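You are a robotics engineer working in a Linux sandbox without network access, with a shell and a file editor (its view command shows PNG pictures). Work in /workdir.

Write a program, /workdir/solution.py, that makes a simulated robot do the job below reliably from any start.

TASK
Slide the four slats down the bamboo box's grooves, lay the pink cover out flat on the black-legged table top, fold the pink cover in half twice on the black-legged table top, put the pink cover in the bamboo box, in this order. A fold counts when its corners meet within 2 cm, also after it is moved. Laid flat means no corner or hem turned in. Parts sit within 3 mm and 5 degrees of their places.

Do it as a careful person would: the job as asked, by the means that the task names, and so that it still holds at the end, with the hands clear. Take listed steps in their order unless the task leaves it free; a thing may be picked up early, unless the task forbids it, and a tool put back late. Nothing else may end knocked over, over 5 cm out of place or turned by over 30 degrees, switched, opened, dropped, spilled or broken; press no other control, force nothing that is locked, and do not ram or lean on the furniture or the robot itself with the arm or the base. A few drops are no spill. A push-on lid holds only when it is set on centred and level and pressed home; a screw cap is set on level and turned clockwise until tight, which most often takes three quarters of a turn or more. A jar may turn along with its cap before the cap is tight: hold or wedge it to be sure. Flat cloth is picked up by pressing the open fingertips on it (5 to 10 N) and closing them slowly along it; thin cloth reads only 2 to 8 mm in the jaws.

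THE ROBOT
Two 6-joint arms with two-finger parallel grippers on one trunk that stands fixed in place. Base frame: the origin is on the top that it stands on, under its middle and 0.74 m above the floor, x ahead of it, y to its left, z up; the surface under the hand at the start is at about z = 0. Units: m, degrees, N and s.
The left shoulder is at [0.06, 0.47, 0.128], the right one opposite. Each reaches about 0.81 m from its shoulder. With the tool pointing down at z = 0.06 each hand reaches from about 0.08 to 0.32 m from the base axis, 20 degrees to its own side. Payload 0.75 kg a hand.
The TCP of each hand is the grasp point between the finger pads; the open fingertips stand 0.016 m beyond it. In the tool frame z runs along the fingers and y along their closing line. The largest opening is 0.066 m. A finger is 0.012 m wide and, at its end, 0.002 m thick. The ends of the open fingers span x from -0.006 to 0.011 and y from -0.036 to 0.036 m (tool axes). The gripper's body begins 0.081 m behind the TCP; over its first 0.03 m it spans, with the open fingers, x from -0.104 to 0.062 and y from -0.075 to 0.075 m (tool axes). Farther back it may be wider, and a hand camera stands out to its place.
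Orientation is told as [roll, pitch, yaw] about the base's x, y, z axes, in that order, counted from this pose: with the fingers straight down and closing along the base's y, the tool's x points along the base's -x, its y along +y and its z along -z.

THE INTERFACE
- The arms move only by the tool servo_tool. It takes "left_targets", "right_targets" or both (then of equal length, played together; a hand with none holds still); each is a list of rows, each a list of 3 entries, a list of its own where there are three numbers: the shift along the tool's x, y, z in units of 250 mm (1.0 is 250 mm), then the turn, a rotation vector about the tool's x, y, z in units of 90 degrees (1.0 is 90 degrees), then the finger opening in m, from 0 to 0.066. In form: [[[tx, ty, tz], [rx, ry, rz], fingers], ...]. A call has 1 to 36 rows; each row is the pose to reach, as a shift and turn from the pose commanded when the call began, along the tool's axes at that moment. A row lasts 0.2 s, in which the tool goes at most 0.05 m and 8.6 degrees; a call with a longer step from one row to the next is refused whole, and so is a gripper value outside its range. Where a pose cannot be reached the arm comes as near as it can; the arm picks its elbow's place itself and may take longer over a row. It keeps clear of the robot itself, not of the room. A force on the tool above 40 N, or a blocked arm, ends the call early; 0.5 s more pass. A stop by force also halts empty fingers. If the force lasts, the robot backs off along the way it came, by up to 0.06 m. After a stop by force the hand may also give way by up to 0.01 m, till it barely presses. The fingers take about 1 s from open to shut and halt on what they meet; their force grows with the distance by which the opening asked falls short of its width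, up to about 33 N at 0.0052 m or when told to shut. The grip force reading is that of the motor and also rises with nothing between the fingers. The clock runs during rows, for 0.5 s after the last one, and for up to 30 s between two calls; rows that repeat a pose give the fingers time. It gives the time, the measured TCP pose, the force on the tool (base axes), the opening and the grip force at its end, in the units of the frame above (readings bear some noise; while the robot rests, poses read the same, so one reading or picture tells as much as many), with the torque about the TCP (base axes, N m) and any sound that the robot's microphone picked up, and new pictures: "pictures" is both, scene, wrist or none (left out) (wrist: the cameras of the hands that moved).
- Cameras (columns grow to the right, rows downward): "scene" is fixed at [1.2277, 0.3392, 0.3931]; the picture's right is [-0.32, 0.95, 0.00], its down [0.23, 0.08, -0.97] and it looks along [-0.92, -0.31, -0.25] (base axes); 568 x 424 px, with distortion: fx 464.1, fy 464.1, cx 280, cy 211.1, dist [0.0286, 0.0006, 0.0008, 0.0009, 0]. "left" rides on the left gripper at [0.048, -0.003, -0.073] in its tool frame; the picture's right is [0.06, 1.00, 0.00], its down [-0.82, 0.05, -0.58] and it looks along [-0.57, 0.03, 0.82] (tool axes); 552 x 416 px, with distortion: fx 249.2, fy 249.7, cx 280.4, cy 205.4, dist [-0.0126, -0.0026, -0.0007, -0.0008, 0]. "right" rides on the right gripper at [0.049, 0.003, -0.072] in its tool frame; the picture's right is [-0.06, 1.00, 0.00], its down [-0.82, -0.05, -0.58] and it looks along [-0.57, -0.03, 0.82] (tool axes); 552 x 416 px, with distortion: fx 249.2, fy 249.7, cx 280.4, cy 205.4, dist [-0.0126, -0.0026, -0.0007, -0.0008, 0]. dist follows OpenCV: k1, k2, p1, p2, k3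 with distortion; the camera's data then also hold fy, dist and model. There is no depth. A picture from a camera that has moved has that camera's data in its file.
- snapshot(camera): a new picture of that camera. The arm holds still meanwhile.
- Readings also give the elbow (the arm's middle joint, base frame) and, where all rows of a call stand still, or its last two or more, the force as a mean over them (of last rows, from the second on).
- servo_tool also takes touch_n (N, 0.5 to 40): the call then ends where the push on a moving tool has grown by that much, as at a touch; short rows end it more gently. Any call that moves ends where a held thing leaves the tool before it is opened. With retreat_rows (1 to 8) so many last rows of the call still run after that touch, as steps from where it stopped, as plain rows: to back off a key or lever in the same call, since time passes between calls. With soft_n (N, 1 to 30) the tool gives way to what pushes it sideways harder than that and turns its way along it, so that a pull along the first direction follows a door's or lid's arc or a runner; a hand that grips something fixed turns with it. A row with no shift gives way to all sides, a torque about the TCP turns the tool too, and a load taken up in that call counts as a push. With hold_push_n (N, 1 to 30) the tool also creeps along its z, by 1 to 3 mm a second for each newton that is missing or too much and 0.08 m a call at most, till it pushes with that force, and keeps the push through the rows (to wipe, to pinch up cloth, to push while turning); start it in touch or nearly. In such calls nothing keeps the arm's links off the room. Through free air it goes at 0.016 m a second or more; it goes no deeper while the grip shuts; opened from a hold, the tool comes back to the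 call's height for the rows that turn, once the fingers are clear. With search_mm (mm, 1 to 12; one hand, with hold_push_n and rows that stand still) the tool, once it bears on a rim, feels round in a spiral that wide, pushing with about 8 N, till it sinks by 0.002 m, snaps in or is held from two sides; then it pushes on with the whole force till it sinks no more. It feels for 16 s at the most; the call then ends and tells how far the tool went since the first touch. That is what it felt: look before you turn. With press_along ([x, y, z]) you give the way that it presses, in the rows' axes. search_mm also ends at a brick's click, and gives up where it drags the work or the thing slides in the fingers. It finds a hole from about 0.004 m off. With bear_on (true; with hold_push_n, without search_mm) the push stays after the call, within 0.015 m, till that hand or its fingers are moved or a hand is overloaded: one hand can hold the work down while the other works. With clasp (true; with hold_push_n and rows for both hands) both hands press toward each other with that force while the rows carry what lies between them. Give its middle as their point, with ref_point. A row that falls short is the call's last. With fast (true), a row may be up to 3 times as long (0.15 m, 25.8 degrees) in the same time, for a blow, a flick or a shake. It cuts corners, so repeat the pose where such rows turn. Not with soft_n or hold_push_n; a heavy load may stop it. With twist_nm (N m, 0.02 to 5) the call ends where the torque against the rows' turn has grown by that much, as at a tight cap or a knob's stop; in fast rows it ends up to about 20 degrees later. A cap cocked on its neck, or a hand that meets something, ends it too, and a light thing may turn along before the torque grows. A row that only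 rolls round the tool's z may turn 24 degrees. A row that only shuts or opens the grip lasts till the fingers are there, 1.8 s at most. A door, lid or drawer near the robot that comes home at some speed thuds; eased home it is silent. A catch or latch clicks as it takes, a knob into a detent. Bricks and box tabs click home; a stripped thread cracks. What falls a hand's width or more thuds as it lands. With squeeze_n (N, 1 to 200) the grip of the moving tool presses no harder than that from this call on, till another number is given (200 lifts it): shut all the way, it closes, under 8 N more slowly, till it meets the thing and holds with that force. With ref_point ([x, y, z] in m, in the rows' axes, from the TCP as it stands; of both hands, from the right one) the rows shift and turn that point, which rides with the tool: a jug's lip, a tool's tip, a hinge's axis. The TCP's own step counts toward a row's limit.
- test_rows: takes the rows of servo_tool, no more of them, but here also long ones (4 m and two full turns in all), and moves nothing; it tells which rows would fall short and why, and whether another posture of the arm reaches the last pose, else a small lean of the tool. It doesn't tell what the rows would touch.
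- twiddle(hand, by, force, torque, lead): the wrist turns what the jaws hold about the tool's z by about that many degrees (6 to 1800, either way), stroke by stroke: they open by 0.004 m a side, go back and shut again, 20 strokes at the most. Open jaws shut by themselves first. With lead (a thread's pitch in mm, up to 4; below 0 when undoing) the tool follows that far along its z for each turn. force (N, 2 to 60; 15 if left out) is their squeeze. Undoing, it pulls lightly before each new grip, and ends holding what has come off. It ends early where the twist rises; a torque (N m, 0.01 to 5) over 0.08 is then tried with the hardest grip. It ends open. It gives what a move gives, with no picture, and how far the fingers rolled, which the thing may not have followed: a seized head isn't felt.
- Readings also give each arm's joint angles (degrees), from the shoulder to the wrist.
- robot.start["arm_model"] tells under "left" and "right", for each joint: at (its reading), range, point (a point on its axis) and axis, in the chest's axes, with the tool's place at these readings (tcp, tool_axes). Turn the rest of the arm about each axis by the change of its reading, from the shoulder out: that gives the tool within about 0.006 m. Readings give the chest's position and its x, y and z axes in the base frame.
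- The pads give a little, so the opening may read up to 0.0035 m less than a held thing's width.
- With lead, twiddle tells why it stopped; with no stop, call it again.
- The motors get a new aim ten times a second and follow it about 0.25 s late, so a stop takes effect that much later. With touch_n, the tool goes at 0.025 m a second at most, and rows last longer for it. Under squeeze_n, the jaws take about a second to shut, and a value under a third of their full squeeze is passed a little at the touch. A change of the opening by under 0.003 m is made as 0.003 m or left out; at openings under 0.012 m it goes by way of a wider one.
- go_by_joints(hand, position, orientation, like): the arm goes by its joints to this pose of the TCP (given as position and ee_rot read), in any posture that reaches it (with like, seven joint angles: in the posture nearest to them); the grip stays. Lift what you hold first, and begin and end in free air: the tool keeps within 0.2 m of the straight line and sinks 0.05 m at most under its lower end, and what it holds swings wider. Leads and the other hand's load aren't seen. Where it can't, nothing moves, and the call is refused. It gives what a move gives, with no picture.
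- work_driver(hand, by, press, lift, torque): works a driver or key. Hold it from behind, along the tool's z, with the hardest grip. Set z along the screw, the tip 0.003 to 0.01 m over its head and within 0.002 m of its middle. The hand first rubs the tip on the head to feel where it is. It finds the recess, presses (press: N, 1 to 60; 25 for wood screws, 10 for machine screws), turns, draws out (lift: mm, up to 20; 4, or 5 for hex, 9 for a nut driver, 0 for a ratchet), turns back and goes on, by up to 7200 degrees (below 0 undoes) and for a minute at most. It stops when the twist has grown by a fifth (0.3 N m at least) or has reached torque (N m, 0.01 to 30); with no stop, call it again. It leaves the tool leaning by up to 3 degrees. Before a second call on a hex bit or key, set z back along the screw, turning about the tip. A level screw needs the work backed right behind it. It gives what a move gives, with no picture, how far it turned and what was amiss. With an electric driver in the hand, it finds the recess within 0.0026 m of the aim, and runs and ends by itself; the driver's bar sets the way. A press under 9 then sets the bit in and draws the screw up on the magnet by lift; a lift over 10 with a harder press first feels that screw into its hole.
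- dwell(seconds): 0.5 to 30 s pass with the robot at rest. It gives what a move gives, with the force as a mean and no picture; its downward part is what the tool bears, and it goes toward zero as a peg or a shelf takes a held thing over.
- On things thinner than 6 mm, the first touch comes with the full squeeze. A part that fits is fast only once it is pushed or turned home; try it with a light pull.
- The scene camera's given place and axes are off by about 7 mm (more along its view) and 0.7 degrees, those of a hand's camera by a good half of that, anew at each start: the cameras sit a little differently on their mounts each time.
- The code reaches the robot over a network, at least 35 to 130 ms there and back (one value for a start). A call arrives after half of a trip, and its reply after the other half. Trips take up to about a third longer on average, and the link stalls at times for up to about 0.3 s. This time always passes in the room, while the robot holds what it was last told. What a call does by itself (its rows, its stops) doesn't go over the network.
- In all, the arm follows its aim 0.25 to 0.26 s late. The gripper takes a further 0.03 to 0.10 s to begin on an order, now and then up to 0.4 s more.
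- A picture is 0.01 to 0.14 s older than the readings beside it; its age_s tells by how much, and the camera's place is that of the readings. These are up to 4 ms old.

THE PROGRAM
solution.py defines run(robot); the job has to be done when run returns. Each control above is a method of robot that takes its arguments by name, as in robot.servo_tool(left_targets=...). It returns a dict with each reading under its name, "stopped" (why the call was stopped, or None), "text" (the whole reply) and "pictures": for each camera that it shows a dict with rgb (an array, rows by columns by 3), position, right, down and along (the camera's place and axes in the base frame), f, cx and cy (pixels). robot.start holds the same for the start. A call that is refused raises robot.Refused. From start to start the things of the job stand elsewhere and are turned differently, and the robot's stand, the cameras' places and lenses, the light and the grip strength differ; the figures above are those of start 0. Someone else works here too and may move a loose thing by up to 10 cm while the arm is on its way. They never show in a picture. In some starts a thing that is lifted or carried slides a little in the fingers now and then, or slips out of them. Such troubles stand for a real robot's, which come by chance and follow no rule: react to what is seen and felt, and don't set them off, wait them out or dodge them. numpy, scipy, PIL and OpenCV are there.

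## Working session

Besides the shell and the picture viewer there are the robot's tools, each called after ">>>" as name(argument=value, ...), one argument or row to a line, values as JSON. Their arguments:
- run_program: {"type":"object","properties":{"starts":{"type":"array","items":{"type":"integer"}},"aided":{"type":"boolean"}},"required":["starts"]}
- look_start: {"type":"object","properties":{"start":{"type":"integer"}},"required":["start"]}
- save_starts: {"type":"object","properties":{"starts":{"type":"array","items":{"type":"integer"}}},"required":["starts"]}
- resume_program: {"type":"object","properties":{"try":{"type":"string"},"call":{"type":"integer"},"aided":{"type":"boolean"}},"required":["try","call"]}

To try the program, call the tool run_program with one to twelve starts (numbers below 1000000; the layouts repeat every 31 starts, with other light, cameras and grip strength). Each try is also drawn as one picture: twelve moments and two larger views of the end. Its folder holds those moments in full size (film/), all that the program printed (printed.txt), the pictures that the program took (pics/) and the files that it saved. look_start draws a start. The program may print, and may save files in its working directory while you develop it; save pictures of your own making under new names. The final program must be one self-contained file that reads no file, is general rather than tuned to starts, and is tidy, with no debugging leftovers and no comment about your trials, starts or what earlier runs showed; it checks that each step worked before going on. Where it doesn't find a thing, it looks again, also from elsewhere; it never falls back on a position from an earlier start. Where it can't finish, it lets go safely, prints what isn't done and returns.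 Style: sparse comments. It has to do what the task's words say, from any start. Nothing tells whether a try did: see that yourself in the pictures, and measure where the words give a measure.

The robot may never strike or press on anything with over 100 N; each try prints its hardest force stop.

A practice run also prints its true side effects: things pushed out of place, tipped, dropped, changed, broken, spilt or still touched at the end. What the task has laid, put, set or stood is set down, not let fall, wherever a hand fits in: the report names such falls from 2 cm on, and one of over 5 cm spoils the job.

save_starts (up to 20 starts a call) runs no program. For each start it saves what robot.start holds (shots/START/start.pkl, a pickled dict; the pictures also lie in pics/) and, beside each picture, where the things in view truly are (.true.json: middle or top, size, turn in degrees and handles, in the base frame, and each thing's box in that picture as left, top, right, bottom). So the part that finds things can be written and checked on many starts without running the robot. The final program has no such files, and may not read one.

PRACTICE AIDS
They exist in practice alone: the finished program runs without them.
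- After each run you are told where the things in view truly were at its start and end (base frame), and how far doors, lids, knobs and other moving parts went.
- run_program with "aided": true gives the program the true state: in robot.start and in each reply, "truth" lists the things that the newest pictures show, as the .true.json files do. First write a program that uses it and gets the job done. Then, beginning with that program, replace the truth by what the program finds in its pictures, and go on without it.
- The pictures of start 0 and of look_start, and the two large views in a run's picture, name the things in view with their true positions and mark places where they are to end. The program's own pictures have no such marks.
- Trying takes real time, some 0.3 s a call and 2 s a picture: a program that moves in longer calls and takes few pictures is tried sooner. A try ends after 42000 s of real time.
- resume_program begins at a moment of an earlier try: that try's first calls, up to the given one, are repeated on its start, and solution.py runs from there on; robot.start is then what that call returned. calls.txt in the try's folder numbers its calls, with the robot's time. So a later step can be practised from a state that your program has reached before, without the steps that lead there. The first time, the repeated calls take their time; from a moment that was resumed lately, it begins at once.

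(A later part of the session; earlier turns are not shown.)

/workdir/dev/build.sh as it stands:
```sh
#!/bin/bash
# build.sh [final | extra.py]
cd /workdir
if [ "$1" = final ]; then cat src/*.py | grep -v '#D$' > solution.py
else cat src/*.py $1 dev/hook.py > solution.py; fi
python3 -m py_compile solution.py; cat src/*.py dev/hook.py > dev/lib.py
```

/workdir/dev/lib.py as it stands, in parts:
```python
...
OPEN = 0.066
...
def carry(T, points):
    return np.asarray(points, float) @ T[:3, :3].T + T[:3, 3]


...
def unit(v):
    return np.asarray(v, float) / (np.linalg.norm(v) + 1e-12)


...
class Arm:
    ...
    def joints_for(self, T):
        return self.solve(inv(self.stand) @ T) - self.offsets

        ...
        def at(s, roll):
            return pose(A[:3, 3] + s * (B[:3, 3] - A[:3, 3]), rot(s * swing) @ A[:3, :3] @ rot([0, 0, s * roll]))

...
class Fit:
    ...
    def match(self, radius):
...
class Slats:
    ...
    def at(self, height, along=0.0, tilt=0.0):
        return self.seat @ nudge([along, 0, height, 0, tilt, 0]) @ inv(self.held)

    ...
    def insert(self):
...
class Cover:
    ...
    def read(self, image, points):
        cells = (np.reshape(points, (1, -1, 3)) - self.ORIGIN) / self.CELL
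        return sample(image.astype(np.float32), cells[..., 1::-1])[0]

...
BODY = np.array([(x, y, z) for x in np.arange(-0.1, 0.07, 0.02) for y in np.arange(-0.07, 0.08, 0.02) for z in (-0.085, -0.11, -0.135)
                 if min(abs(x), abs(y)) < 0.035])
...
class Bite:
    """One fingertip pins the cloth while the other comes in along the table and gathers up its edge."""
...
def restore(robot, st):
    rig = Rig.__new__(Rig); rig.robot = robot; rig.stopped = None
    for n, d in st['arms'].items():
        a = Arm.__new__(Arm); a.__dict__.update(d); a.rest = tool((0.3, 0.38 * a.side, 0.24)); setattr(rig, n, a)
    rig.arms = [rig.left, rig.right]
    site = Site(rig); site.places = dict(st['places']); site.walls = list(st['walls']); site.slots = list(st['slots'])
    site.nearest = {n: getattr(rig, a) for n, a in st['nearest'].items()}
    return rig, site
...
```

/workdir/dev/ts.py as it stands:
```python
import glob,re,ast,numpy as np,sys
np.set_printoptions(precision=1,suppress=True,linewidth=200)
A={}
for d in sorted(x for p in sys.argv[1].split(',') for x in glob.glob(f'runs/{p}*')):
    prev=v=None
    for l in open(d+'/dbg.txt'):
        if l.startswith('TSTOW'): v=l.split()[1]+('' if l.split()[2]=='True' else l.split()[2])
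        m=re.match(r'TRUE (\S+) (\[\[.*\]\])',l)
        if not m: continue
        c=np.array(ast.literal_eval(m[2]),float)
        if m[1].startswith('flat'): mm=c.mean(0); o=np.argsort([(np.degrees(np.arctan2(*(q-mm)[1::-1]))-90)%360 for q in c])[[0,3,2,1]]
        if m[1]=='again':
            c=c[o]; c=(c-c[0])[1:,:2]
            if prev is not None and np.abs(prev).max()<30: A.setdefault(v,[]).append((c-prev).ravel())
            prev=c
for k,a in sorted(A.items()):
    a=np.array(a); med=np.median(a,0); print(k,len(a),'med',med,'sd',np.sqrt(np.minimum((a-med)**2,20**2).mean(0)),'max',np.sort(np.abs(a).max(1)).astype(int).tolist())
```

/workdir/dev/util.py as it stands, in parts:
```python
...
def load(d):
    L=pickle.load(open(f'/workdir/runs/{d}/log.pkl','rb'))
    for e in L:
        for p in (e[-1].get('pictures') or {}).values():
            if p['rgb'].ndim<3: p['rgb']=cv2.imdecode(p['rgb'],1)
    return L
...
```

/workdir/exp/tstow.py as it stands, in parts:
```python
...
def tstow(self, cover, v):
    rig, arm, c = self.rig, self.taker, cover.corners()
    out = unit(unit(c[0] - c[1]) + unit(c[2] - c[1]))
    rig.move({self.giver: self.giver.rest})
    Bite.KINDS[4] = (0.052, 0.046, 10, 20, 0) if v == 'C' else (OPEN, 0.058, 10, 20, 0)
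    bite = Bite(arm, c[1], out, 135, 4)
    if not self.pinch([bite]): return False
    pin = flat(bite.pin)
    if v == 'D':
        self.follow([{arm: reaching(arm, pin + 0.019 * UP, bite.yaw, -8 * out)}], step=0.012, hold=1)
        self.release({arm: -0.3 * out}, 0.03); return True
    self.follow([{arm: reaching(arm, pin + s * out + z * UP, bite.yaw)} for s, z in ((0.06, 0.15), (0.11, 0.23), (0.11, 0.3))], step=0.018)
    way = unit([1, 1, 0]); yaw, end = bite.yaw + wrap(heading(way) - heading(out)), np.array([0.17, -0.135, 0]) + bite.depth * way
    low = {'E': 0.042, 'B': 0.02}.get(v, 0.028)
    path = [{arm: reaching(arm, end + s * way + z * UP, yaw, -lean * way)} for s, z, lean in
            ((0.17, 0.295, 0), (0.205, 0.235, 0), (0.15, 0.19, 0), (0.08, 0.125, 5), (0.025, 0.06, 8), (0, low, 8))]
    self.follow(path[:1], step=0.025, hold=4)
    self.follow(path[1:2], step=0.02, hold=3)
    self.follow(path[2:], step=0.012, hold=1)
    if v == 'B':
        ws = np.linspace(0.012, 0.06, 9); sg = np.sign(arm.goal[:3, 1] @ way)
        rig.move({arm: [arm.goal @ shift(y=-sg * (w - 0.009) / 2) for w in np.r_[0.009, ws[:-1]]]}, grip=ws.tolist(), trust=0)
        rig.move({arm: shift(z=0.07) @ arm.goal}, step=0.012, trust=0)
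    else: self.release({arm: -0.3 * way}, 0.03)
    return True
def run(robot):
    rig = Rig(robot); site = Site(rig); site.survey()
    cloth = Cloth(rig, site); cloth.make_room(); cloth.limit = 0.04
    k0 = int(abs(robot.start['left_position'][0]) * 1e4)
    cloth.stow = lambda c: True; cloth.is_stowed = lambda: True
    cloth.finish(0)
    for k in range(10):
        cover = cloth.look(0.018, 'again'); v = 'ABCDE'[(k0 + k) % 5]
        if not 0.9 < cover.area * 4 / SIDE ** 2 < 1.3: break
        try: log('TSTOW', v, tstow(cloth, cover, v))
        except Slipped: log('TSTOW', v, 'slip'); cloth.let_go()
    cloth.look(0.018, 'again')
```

```bash
cd /workdir; python3 dev/ts.py 056; python3 - <<'E'
import glob,re,ast,numpy as np
for d in sorted(glob.glob('runs/056*')):
    out=[]
    for l in open(d+'/dbg.txt'):
        if l.startswith('TSTOW'): out.append(l.split()[1]+('' if l.split()[2]=='True' else '!'))
        m=re.match(r'TRUE (\S+) (\[\[.*\]\])',l)
        if not m: continue
        c=np.array(ast.literal_eval(m[2]),float)
        if m[1].startswith('flat'): mm=c.mean(0); o=np.argsort([(np.degrees(np.arctan2(*(q-mm)[1::-1]))-90)%360 for q in c])[[0,3,2,1]]
        if m[1]=='again': c=c[o]; out.append('['+' '.join('%d,%d'%tuple(x[:2]) for x in (c-c[0])[1:])+']')
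    print(d[-2:],' '.join(out[:13]))
E
```

```text
A 7 med [-3. -1. -2.  0.  0. -1.] sd [2.4 3.1 2.6 3.3 3.3 3.3] max [3, 3, 4, 4, 4, 5, 7]
AFalse 1 med [-1. -2.  0. -1.  1.  0.] sd [0. 0. 0. 0. 0. 0.] max [2]
B 9 med [-3.  1. -2. -1. -3. -3.] sd [11.2  9.7  9.7  9.8  9.2  9.6] max [3, 3, 3, 5, 7, 8, 21, 46, 47]
C 8 med [ -7.5 -19.   -9.  -17.   -7.  -16.5] sd [15.2 13.7 14.5 13.9 14.1 13.8] max [7, 19, 21, 22, 42, 67, 69, 71]
D 3 med [4. 2. 3. 5. 3. 5.] sd [2.9 1.3 0.  2.4 2.4 1.8] max [4, 5, 6]
DFalse 1 med [ 7. -2. 10. -3.  6.  2.] sd [0. 0. 0. 0. 0. 0.] max [10]
E 6 med [-4.   2.  -3.   2.5 -1.   3.5] sd [8.4 8.8 8.8 9.5 8.8 9.9] max [4, 6, 7, 8, 13, 70]
EFalse 1 med [-1. -2.  2. -1.  2.  0.] sd [0. 0. 0. 0. 0. 0.] max [2]
22 [-5,-2 -9,6 1,19] E [-7,-5 -13,6 1,13] A [-10,-6 -15,9 1,12] B [-12,-6 -17,10 1,9] C [-83,15 -83,29 -68,29] D [-79,15 -79,24 -64,28] E [-58,10 -54,15 -37,14]
23 [-3,-5 -8,1 159,173] E [-2,-1 -6,6 162,195] A [-1,1 -14,8 139,188] B [-7,-3 -20,-2 106,183] C [-9,-4 -27,4 121,151] D [-10,-3 -22,-5 113,149] E [-12,-9 -23,-1 132,208]
24 [-6,-1 -12,4 -1,-3] E [-10,-3 -15,3 -3,-6] A [-13,0 -17,7 -3,-2] B [-14,1 -19,6 -5,-5] C [-22,-18 -31,-16 -15,-23] D! [-16,-16 -22,-13 -9,-19] E! [-17,-18 -20,-14 -7,-19]
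25 [-8,6 -3,-1 9,0] A [-13,9 -7,-2 5,-4] B [-16,7 -11,-6 0,-12] C [-12,-14 -10,-24 4,-29] D [-13,-10 -7,-19 8,-24] E [-13,-11 -2,-19 15,-25] A [-16,-10 -3,-19 15,-26]
26 [1,-1 -6,-1 7,-4] D [5,0 -3,0 6,-2] E [1,5 -6,13 6,10] A [3,3 -2,13 9,11] B [0,4 -4,12 6,6] C [-7,-2 -10,6 2,0] D [-3,0 -7,12 5,6]
27 [-2,-4 -15,-2 -2,-7] B [-22,-49 -36,-43 -22,-53] C [-54,12 -67,14 -52,8] D [-49,10 -55,10 -41,7] E [-67,10 -75,4 -58,-1] A [-74,14 -83,2 -65,-5] B [-61,14 -70,2 -56,-7]
28 [-3,-1 -14,8 1,4] C [13,-68 -7,-57 7,-59] D [22,-68 -3,-55 13,-58] E [-101,19 -122,27 -105,27] A [-63,12 -82,22 -67,18] B [-60,11 -80,18 -65,15] C [-50,15 -67,27 -54,21]
29 [-1,1 -6,2 2,1] A [-7,-5 -10,-4 -5,-6] B [-12,-5 -15,-7 -12,-10] C [-9,-24 -14,-23 -10,-26] D! [-2,-26 -4,-26 -4,-24] E [-72,0 -71,-2 -67,-2] A [-54,-40 -54,-40 -51,-42]
```

```bash
cd /workdir; cat > /tmp/t2.py <<'E'
import sys,glob,pickle; sys.path.insert(0,'dev')
import lib; from lib import *
class R: pass
d='runs/056_start22'; m=pickle.load(open(d+'/marks.pkl','rb'))['flat0']; rig,site=restore(R(),m)
for lean in (20,30,40):
    Bite.KINDS[4]=(OPEN,0.058,10,lean,0)
    b=Bite(rig.right,np.array([0.122,-0.133,0]),unit([1,1,0]),135,4)
    print(lean,b.tilt,b.margin,[np.degrees(rig.right.joints_for(b.at(w))).round().tolist() for w in (0.066,0.03,0.005)], np.linalg.norm(carry(b.at(.005),BODY)[:,:2],axis=1).min().round(3), carry(b.at(.005),BODY)[:,2].min().round(3))
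E
python3 /tmp/t2.py
```

```text
20 0.0 28.279459787905708 [[80.0, 9.0, 122.0, -9.0, 44.0, -47.0], [82.0, 8.0, 125.0, -23.0, 35.0, -34.0], [81.0, 9.0, 123.0, -21.0, 36.0, -37.0]] 0.08 0.082
30 0.0 21.289537589526574 [[80.0, 9.0, 122.0, -9.0, 44.0, -47.0], [83.0, 8.0, 127.0, -29.0, 33.0, -28.0], [84.0, 7.0, 130.0, -46.0, 29.0, -11.0]] 0.08 0.063
40 0.0 21.948610549590963 [[80.0, 9.0, 122.0, -9.0, 44.0, -47.0], [83.0, 8.0, 127.0, -29.0, 33.0, -28.0], [89.0, 8.0, 136.0, -79.0, 30.0, 25.0]] 0.081 0.043
```

```bash
cd /workdir; python3 - <<'E'
s=open('exp/tstow.py').read()
s=s.replace("Bite.KINDS[4] = (0.052, 0.046, 10, 20, 0) if v == 'C' else (OPEN, 0.058, 10, 20, 0)","Bite.KINDS[4] = (OPEN, 0.062 if v in 'HI' else 0.058, 16 if v in 'GI' else 10, 38 if v in 'FI' else 20, 0)")
s=s.replace("Bite(arm, c[1], out, 135, 4)","Bite(arm, c[1] + [0.002 * (v in 'HI'), -0.002 * (v in 'HI'), 0], out, 135, 4)")
s=s.replace("np.array([0.17, -0.135, 0])","np.array([0.125, -0.14, 0])").replace("'ABCDE'","'AFGHI'").replace("range(10)","range(12)")
open('exp/tstow.py','w').write(s)
E
dev/build.sh exp/tstow.py; grep -n "FOLDS = " src/60_cloth.py
```

```text
62:    FOLDS = {1: (0.015, 0, -0.004, 0.0072, 0.005), 2: (0.024, 27, -0.0045, 0.004, 0)}
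```

>>> run_program(
  starts=[0,1,2,3,4,5,6,7],
  aided=true,
)

```text
start 0: the program ran to its end; ended at 654 s after 320 calls; force stops 0; side effects: none; picture: runs/057_start0/film.png
truly, at the start (base frame, m): side slat middle [0.304, 0.346, 0.034], turned -12.0 degrees; side slat middle [0.293, 0.298, 0.034], turned -12.0 degrees; side slat middle [0.282, 0.249, 0.034], turned -12.0 degrees; side slat middle [0.271, 0.2, 0.034], turned -12.0 degrees; pink cover middle [0.355, -0.059, 0.021], its own corners [[0.281, 0.054, 0.04], [0.318, -0.106, 0.003], [0.369, -0.193, 0.003], [0.449, 0.079, 0.01]], 32% lying open; bamboo box top [0.305, -0.4, 0.009], turned 0.0 degrees; bamboo box middle [0.305, -0.4, 0.031], turned -90.0 degrees; slat insert middle [0.288, 0.273, 0.012], turned -102.0 degrees; yellow t-shirt middle [0.594, -0.5, 0.035], its own corners (two of the hem, then the upper outer ends) [[0.513, -0.495, 0.002], [0.589, -0.477, 0.001], [0.61, -0.598, 0.001], [0.533, -0.427, 0.003]], the middle of its top edge [0.686, -0.552, 0.002], 17% lying open
truly, at the end (base frame, m): side slat middle [0.3, 0.373, 0.034], turned -11.0 degrees; side slat middle [0.29, 0.324, 0.034], turned -11.0 degrees; side slat middle [0.28, 0.275, 0.034], turned -11.0 degrees; side slat middle [0.271, 0.226, 0.034], turned -11.0 degrees; pink cover middle [0.223, -0.042, 0.013], its own corners [[0.149, -0.129, 0.005], [0.139, -0.121, 0.028], [0.122, -0.118, 0.011], [0.124, -0.129, 0.003]], 27% lying open; black-legged table top top [0.29, -0.05, 0.0], turned -90.0 degrees; bamboo box top [0.305, -0.4, 0.009], turned 0.0 degrees; bamboo box middle [0.305, -0.4, 0.031], turned -90.0 degrees; slat insert middle [0.285, 0.299, 0.012], turned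 -101.0 degrees

start 1: the program ran to its end; ended at 693 s after 326 calls; force stops 2, the hardest at 54 N; side effects: none; picture: runs/057_start1/film.png
truly, at the start (base frame, m): side slat middle [0.386, 0.354, 0.034], turned -4.0 degrees; side slat middle [0.383, 0.304, 0.034], turned -4.0 degrees; side slat middle [0.379, 0.254, 0.034], turned -4.0 degrees; side slat middle [0.376, 0.204, 0.034], turned -4.0 degrees; pink cover middle [0.355, -0.059, 0.021], its own corners [[0.281, 0.054, 0.04], [0.318, -0.106, 0.003], [0.369, -0.193, 0.003], [0.449, 0.079, 0.01]], 32% lying open; black-legged table top top [0.29, -0.05, 0.0], turned -90.0 degrees; bamboo box top [0.305, -0.4, 0.009], turned 0.0 degrees; bamboo box middle [0.305, -0.4, 0.031], turned -90.0 degrees; yellow t-shirt middle [0.594, -0.5, 0.035], its own corners (two of the hem, then the upper outer ends) [[0.513, -0.495, 0.002], [0.589, -0.477, 0.001], [0.61, -0.598, 0.001], [0.533, -0.427, 0.003]], the middle of its top edge [0.686, -0.552, 0.002], 17% lying open; slat insert middle [0.381, 0.279, 0.012], turned -94.0 degrees
truly, at the end (base frame, m): side slat middle [0.386, 0.354, 0.034], turned -4.0 degrees; side slat middle [0.383, 0.304, 0.034], turned -4.0 degrees; side slat middle [0.379, 0.254, 0.034], turned -4.0 degrees; side slat middle [0.376, 0.204, 0.034], turned -4.0 degrees; pink cover middle [0.245, -0.021, 0.017], its own corners [[0.169, -0.127, 0.005], [0.151, -0.076, 0.007], [0.135, -0.123, 0.003], [0.213, -0.087, 0.004]], 28% lying open; black-legged table top top [0.29, -0.05, 0.0], turned -90.0 degrees; bamboo box top [0.305, -0.4, 0.009], turned 0.0 degrees; bamboo box middle [0.305, -0.4, 0.031], turned -90.0 degrees; slat insert middle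 [0.381, 0.279, 0.012], turned -94.0 degrees

start 2: the program ran to its end; ended at 663 s after 318 calls; force stops 0; side effects: none; picture: runs/057_start2/film.png
truly, at the start (base frame, m): side slat middle [0.296, 0.347, 0.034], turned 19.0 degrees; side slat middle [0.313, 0.3, 0.034], turned 19.0 degrees; side slat middle [0.329, 0.252, 0.034], turned 19.0 degrees; side slat middle [0.345, 0.205, 0.034], turned 19.0 degrees; pink cover middle [0.355, -0.059, 0.021], its own corners [[0.281, 0.054, 0.04], [0.318, -0.106, 0.003], [0.369, -0.193, 0.003], [0.449, 0.079, 0.01]], 32% lying open; black-legged table top top [0.29, -0.05, 0.0], turned -90.0 degrees; bamboo box top [0.305, -0.4, 0.009], turned 0.0 degrees; slat insert middle [0.321, 0.276, 0.012], turned -71.0 degrees; bamboo box middle [0.305, -0.4, 0.031], turned -90.0 degrees; yellow t-shirt middle [0.594, -0.5, 0.035], its own corners (two of the hem, then the upper outer ends) [[0.513, -0.495, 0.002], [0.589, -0.477, 0.001], [0.61, -0.598, 0.001], [0.533, -0.427, 0.003]], the middle of its top edge [0.686, -0.552, 0.002], 17% lying open
truly, at the end (base frame, m): side slat middle [0.309, 0.385, 0.034], turned 14.0 degrees; side slat middle [0.321, 0.336, 0.034], turned 14.0 degrees; side slat middle [0.333, 0.288, 0.034], turned 14.0 degrees; side slat middle [0.345, 0.239, 0.034], turned 14.0 degrees; pink cover middle [0.227, -0.041, 0.013], its own corners [[0.149, -0.127, 0.004], [0.145, -0.122, 0.028], [0.124, -0.112, 0.008], [0.127, -0.125, 0.01]], 26% lying open; black-legged table top top [0.29, -0.05, 0.0], turned -90.0 degrees; bamboo box top [0.305, -0.4, 0.009], turned 0.0 degrees; bamboo box middle [0.305, -0.4, 0.031], turned -90.0 degrees; slat insert middle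 [0.327, 0.312, 0.012], turned -76.0 degrees

start 3: the program ran to its end; ended at 635 s after 315 calls; force stops 0; side effects: none; picture: runs/057_start3/film.png
truly, at the start (base frame, m): side slat middle [0.319, 0.346, 0.034], turned -3.0 degrees; side slat middle [0.317, 0.296, 0.034], turned -3.0 degrees; side slat middle [0.314, 0.246, 0.034], turned -3.0 degrees; side slat middle [0.312, 0.196, 0.034], turned -3.0 degrees; pink cover middle [0.355, -0.059, 0.021], its own corners [[0.281, 0.054, 0.04], [0.318, -0.106, 0.003], [0.369, -0.193, 0.003], [0.449, 0.079, 0.01]], 32% lying open; black-legged table top top [0.29, -0.05, 0.0], turned -90.0 degrees; bamboo box top [0.305, -0.4, 0.009], turned 0.0 degrees; slat insert middle [0.316, 0.271, 0.012], turned -93.0 degrees; bamboo box middle [0.305, -0.4, 0.031], turned -90.0 degrees; yellow t-shirt middle [0.594, -0.5, 0.035], its own corners (two of the hem, then the upper outer ends) [[0.513, -0.495, 0.002], [0.589, -0.477, 0.001], [0.61, -0.598, 0.001], [0.533, -0.427, 0.003]], the middle of its top edge [0.686, -0.552, 0.002], 17% lying open
truly, at the end (base frame, m): side slat middle [0.319, 0.346, 0.034], turned -3.0 degrees; side slat middle [0.317, 0.296, 0.034], turned -3.0 degrees; side slat middle [0.314, 0.246, 0.034], turned -3.0 degrees; side slat middle [0.312, 0.196, 0.034], turned -3.0 degrees; pink cover middle [0.232, -0.044, 0.012], its own corners [[0.138, -0.128, 0.003], [0.157, -0.125, 0.028], [0.135, -0.114, 0.015], [0.125, -0.125, 0.003]], 27% lying open; black-legged table top top [0.29, -0.05, 0.0], turned -90.0 degrees; bamboo box top [0.305, -0.4, 0.009], turned 0.0 degrees; bamboo box middle [0.305, -0.4, 0.031], turned -90.0 degrees; slat insert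 middle [0.316, 0.271, 0.012], turned -93.0 degrees

start 4: the program ran to its end; ended at 652 s after 320 calls; force stops 0; side effects: none; picture: runs/057_start4/film.png
truly, at the start (base frame, m): side slat middle [0.367, 0.349, 0.034], turned -6.0 degrees; side slat middle [0.361, 0.299, 0.034], turned -6.0 degrees; side slat middle [0.356, 0.249, 0.034], turned -6.0 degrees; side slat middle [0.351, 0.2, 0.034], turned -6.0 degrees; pink cover middle [0.355, -0.059, 0.021], its own corners [[0.281, 0.054, 0.04], [0.318, -0.106, 0.003], [0.369, -0.193, 0.003], [0.449, 0.079, 0.01]], 32% lying open; black-legged table top top [0.29, -0.05, 0.0], turned -90.0 degrees; bamboo box top [0.305, -0.4, 0.009], turned 0.0 degrees; slat insert middle [0.359, 0.274, 0.012], turned -96.0 degrees; bamboo box middle [0.305, -0.4, 0.031], turned -90.0 degrees; yellow t-shirt middle [0.594, -0.5, 0.035], its own corners (two of the hem, then the upper outer ends) [[0.513, -0.495, 0.002], [0.589, -0.477, 0.001], [0.61, -0.598, 0.001], [0.533, -0.427, 0.003]], the middle of its top edge [0.686, -0.552, 0.002], 17% lying open
truly, at the end (base frame, m): side slat middle [0.366, 0.36, 0.034], turned -6.0 degrees; side slat middle [0.361, 0.311, 0.034], turned -6.0 degrees; side slat middle [0.356, 0.261, 0.034], turned -6.0 degrees; side slat middle [0.351, 0.211, 0.034], turned -6.0 degrees; pink cover middle [0.229, -0.041, 0.013], its own corners [[0.157, -0.129, 0.003], [0.137, -0.122, 0.022], [0.135, -0.132, 0.007], [0.138, -0.13, 0.003]], 25% lying open; black-legged table top top [0.29, -0.05, 0.0], turned -90.0 degrees; bamboo box top [0.305, -0.4, 0.009], turned 0.0 degrees; bamboo box middle [0.305, -0.4, 0.031], turned -90.0 degrees; slat insert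 middle [0.358, 0.286, 0.012], turned -96.0 degrees

start 5: the program ran to its end; ended at 664 s after 322 calls; force stops 0; side effects: none; picture: runs/057_start5/film.png
truly, at the start (base frame, m): side slat middle [0.361, 0.353, 0.034], turned -9.0 degrees; side slat middle [0.353, 0.304, 0.034], turned -9.0 degrees; side slat middle [0.344, 0.254, 0.034], turned -9.0 degrees; side slat middle [0.336, 0.205, 0.034], turned -9.0 degrees; pink cover middle [0.355, -0.059, 0.021], its own corners [[0.281, 0.054, 0.04], [0.318, -0.106, 0.003], [0.369, -0.193, 0.003], [0.449, 0.079, 0.01]], 32% lying open; bamboo box top [0.305, -0.4, 0.009], turned 0.0 degrees; slat insert middle [0.348, 0.279, 0.012], turned -99.0 degrees; bamboo box middle [0.305, -0.4, 0.031], turned -90.0 degrees; yellow t-shirt middle [0.594, -0.5, 0.035], its own corners (two of the hem, then the upper outer ends) [[0.513, -0.495, 0.002], [0.589, -0.477, 0.001], [0.61, -0.598, 0.001], [0.533, -0.427, 0.003]], the middle of its top edge [0.686, -0.552, 0.002], 17% lying open
truly, at the end (base frame, m): side slat middle [0.359, 0.367, 0.034], turned -9.0 degrees; side slat middle [0.351, 0.318, 0.034], turned -9.0 degrees; side slat middle [0.344, 0.269, 0.034], turned -9.0 degrees; side slat middle [0.336, 0.219, 0.034], turned -9.0 degrees; pink cover middle [0.236, -0.045, 0.012], its own corners [[0.153, -0.142, 0.003], [0.149, -0.119, 0.025], [0.135, -0.116, 0.012], [0.133, -0.132, 0.003]], 27% lying open; black-legged table top top [0.29, -0.05, 0.0], turned -90.0 degrees; bamboo box top [0.305, -0.4, 0.009], turned 0.0 degrees; bamboo box middle [0.305, -0.4, 0.031], turned -90.0 degrees; slat insert middle [0.348, 0.293, 0.012], turned -99.0 degrees

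start 6: the program ran to its end; ended at 670 s after 316 calls; force stops 0; side effects: none; picture: runs/057_start6/film.png
truly, at the start (base frame, m): side slat middle [0.316, 0.343, 0.034], turned 3.0 degrees; side slat middle [0.319, 0.293, 0.034], turned 3.0 degrees; side slat middle [0.322, 0.243, 0.034], turned 3.0 degrees; side slat middle [0.324, 0.193, 0.034], turned 3.0 degrees; pink cover middle [0.355, -0.059, 0.021], its own corners [[0.281, 0.054, 0.04], [0.318, -0.106, 0.003], [0.369, -0.193, 0.003], [0.449, 0.079, 0.01]], 32% lying open; black-legged table top top [0.29, -0.05, 0.0], turned -90.0 degrees; bamboo box top [0.305, -0.4, 0.009], turned 0.0 degrees; bamboo box middle [0.305, -0.4, 0.031], turned -90.0 degrees; yellow t-shirt middle [0.594, -0.5, 0.035], its own corners (two of the hem, then the upper outer ends) [[0.513, -0.495, 0.002], [0.589, -0.477, 0.001], [0.61, -0.598, 0.001], [0.533, -0.427, 0.003]], the middle of its top edge [0.686, -0.552, 0.002], 17% lying open; slat insert middle [0.32, 0.268, 0.012], turned -87.0 degrees
truly, at the end (base frame, m): side slat middle [0.316, 0.357, 0.034], turned 3.0 degrees; side slat middle [0.319, 0.307, 0.034], turned 3.0 degrees; side slat middle [0.322, 0.257, 0.034], turned 3.0 degrees; side slat middle [0.325, 0.207, 0.034], turned 3.0 degrees; pink cover middle [0.239, -0.029, 0.015], its own corners [[0.228, -0.135, 0.011], [0.143, -0.125, 0.005], [0.123, -0.098, 0.006], [0.15, -0.106, 0.003]], 26% lying open; black-legged table top top [0.29, -0.05, 0.0], turned -90.0 degrees; bamboo box top [0.305, -0.4, 0.009], turned 0.0 degrees; slat insert middle [0.32, 0.282, 0.012], turned -87.0 degrees; bamboo box middle [0.305, -0.4, 0.031], turned -90.0 degrees

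start 7: the program ran to its end; ended at 657 s after 314 calls; force stops 0; side effects: none; picture: runs/057_start7/film.png
truly, at the start (base frame, m): side slat middle [0.324, 0.357, 0.034], turned -5.0 degrees; side slat middle [0.32, 0.308, 0.034], turned -5.0 degrees; side slat middle [0.316, 0.258, 0.034], turned -5.0 degrees; side slat middle [0.312, 0.208, 0.034], turned -5.0 degrees; pink cover middle [0.355, -0.059, 0.021], its own corners [[0.281, 0.054, 0.04], [0.318, -0.106, 0.003], [0.369, -0.193, 0.003], [0.449, 0.079, 0.01]], 32% lying open; bamboo box top [0.305, -0.4, 0.009], turned 0.0 degrees; bamboo box middle [0.305, -0.4, 0.031], turned -90.0 degrees; yellow t-shirt middle [0.594, -0.5, 0.035], its own corners (two of the hem, then the upper outer ends) [[0.513, -0.495, 0.002], [0.589, -0.477, 0.001], [0.61, -0.598, 0.001], [0.533, -0.427, 0.003]], the middle of its top edge [0.686, -0.552, 0.002], 17% lying open; slat insert middle [0.318, 0.283, 0.012], turned -95.0 degrees
truly, at the end (base frame, m): side slat middle [0.324, 0.357, 0.034], turned -5.0 degrees; side slat middle [0.32, 0.308, 0.034], turned -5.0 degrees; side slat middle [0.316, 0.258, 0.034], turned -5.0 degrees; side slat middle [0.312, 0.208, 0.034], turned -5.0 degrees; pink cover middle [0.231, -0.041, 0.013], its own corners [[0.135, -0.109, 0.003], [0.152, -0.121, 0.026], [0.133, -0.114, 0.015], [0.12, -0.12, 0.003]], 27% lying open; black-legged table top top [0.29, -0.05, 0.0], turned -90.0 degrees; bamboo box top [0.305, -0.4, 0.009], turned 0.0 degrees; bamboo box middle [0.305, -0.4, 0.031], turned -90.0 degrees; slat insert middle [0.318, 0.283, 0.012], turned -95.0 degrees
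```

```bash
cd /workdir && python3 dev/ts.py 057 && cat exp/tstow.py
```

```text
A 14 med [-0.5 -1.5  0.  -1.5  0.5 -1. ] sd [2.9 3.3 2.9 4.5 4.2 4.3] max [2, 3, 3, 3, 4, 4, 4, 5, 5, 6, 7, 7, 10, 10]
F 14 med [-0.5  0.   0.5  1.   0.5  2. ] sd [6.6 7.  6.6 7.5 7.4 7.2] max [2, 2, 3, 3, 3, 4, 5, 5, 5, 6, 7, 9, 17, 60]
G 13 med [-1.  1. -2.  0. -2. -1.] sd [5.6 2.6 5.7 2.9 5.9 3.1] max [1, 2, 2, 3, 3, 3, 3, 3, 4, 5, 5, 6, 55]
H 18 med [-1.  0.  0.  3. -1.  0.] sd [2.8 4.1 3.7 6.  4.1 5.1] max [2, 2, 3, 3, 3, 4, 4, 5, 5, 5, 6, 6, 6, 7, 9, 11, 15, 18]
I 19 med [-2. -1.  0.  0.  0. -1.] sd [1.9 3.9 3.3 5.2 3.5 4.5] max [2, 2, 2, 2, 3, 3, 4, 5, 5, 5, 6, 6, 6, 6, 6, 8, 9, 10, 12]
class _Done(Exception): pass
def tstow(self, cover, v):
    rig, arm, c = self.rig, self.taker, cover.corners()
    out = unit(unit(c[0] - c[1]) + unit(c[2] - c[1]))
    rig.move({self.giver: self.giver.rest})
    Bite.KINDS[4] = (OPEN, 0.062 if v in 'HI' else 0.058, 16 if v in 'GI' else 10, 38 if v in 'FI' else 20, 0)
    bite = Bite(arm, c[1] + [0.002 * (v in 'HI'), -0.002 * (v in 'HI'), 0], out, 135, 4)
    if not self.pinch([bite]): return False
    pin = flat(bite.pin)
    if v == 'D':
        self.follow([{arm: reaching(arm, pin + 0.019 * UP, bite.yaw, -8 * out)}], step=0.012, hold=1)
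        self.release({arm: -0.3 * out}, 0.03); return True
    self.follow([{arm: reaching(arm, pin + s * out + z * UP, bite.yaw)} for s, z in ((0.06, 0.15), (0.11, 0.23), (0.11, 0.3))], step=0.018)
    way = unit([1, 1, 0]); yaw, end = bite.yaw + wrap(heading(way) - heading(out)), np.array([0.125, -0.14, 0]) + bite.depth * way
    low = {'E': 0.042, 'B': 0.02}.get(v, 0.028)
    path = [{arm: reaching(arm, end + s * way + z * UP, yaw, -lean * way)} for s, z, lean in
            ((0.17, 0.295, 0), (0.205, 0.235, 0), (0.15, 0.19, 0), (0.08, 0.125, 5), (0.025, 0.06, 8), (0, low, 8))]
    self.follow(path[:1], step=0.025, hold=4)
    self.follow(path[1:2], step=0.02, hold=3)
    self.follow(path[2:], step=0.012, hold=1)
    if v == 'B':
        ws = np.linspace(0.012, 0.06, 9); sg = np.sign(arm.goal[:3, 1] @ way)
        rig.move({arm: [arm.goal @ shift(y=-sg * (w - 0.009) / 2) for w in np.r_[0.009, ws[:-1]]]}, grip=ws.tolist(), trust=0)
        rig.move({arm: shift(z=0.07) @ arm.goal}, step=0.012, trust=0)
    else: self.release({arm: -0.3 * way}, 0.03)
    return True
def run(robot):
    rig = Rig(robot); site = Site(rig); site.survey()
    cloth = Cloth(rig, site); cloth.make_room(); cloth.limit = 0.04
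    k0 = int(abs(robot.start['left_position'][0]) * 1e4)
    cloth.stow = lambda c: True; cloth.is_stowed = lambda: True
    cloth.finish(0)
    for k in range(12):
        cover = cloth.look(0.018, 'again'); v = 'AFGHI'[(k0 + k) % 5]
        if not 0.9 < cover.area * 4 / SIDE ** 2 < 1.3: break
        try: log('TSTOW', v, tstow(cloth, cover, v))
        except Slipped: log('TSTOW', v, 'slip'); cloth.let_go()
    cloth.look(0.018, 'again')
```

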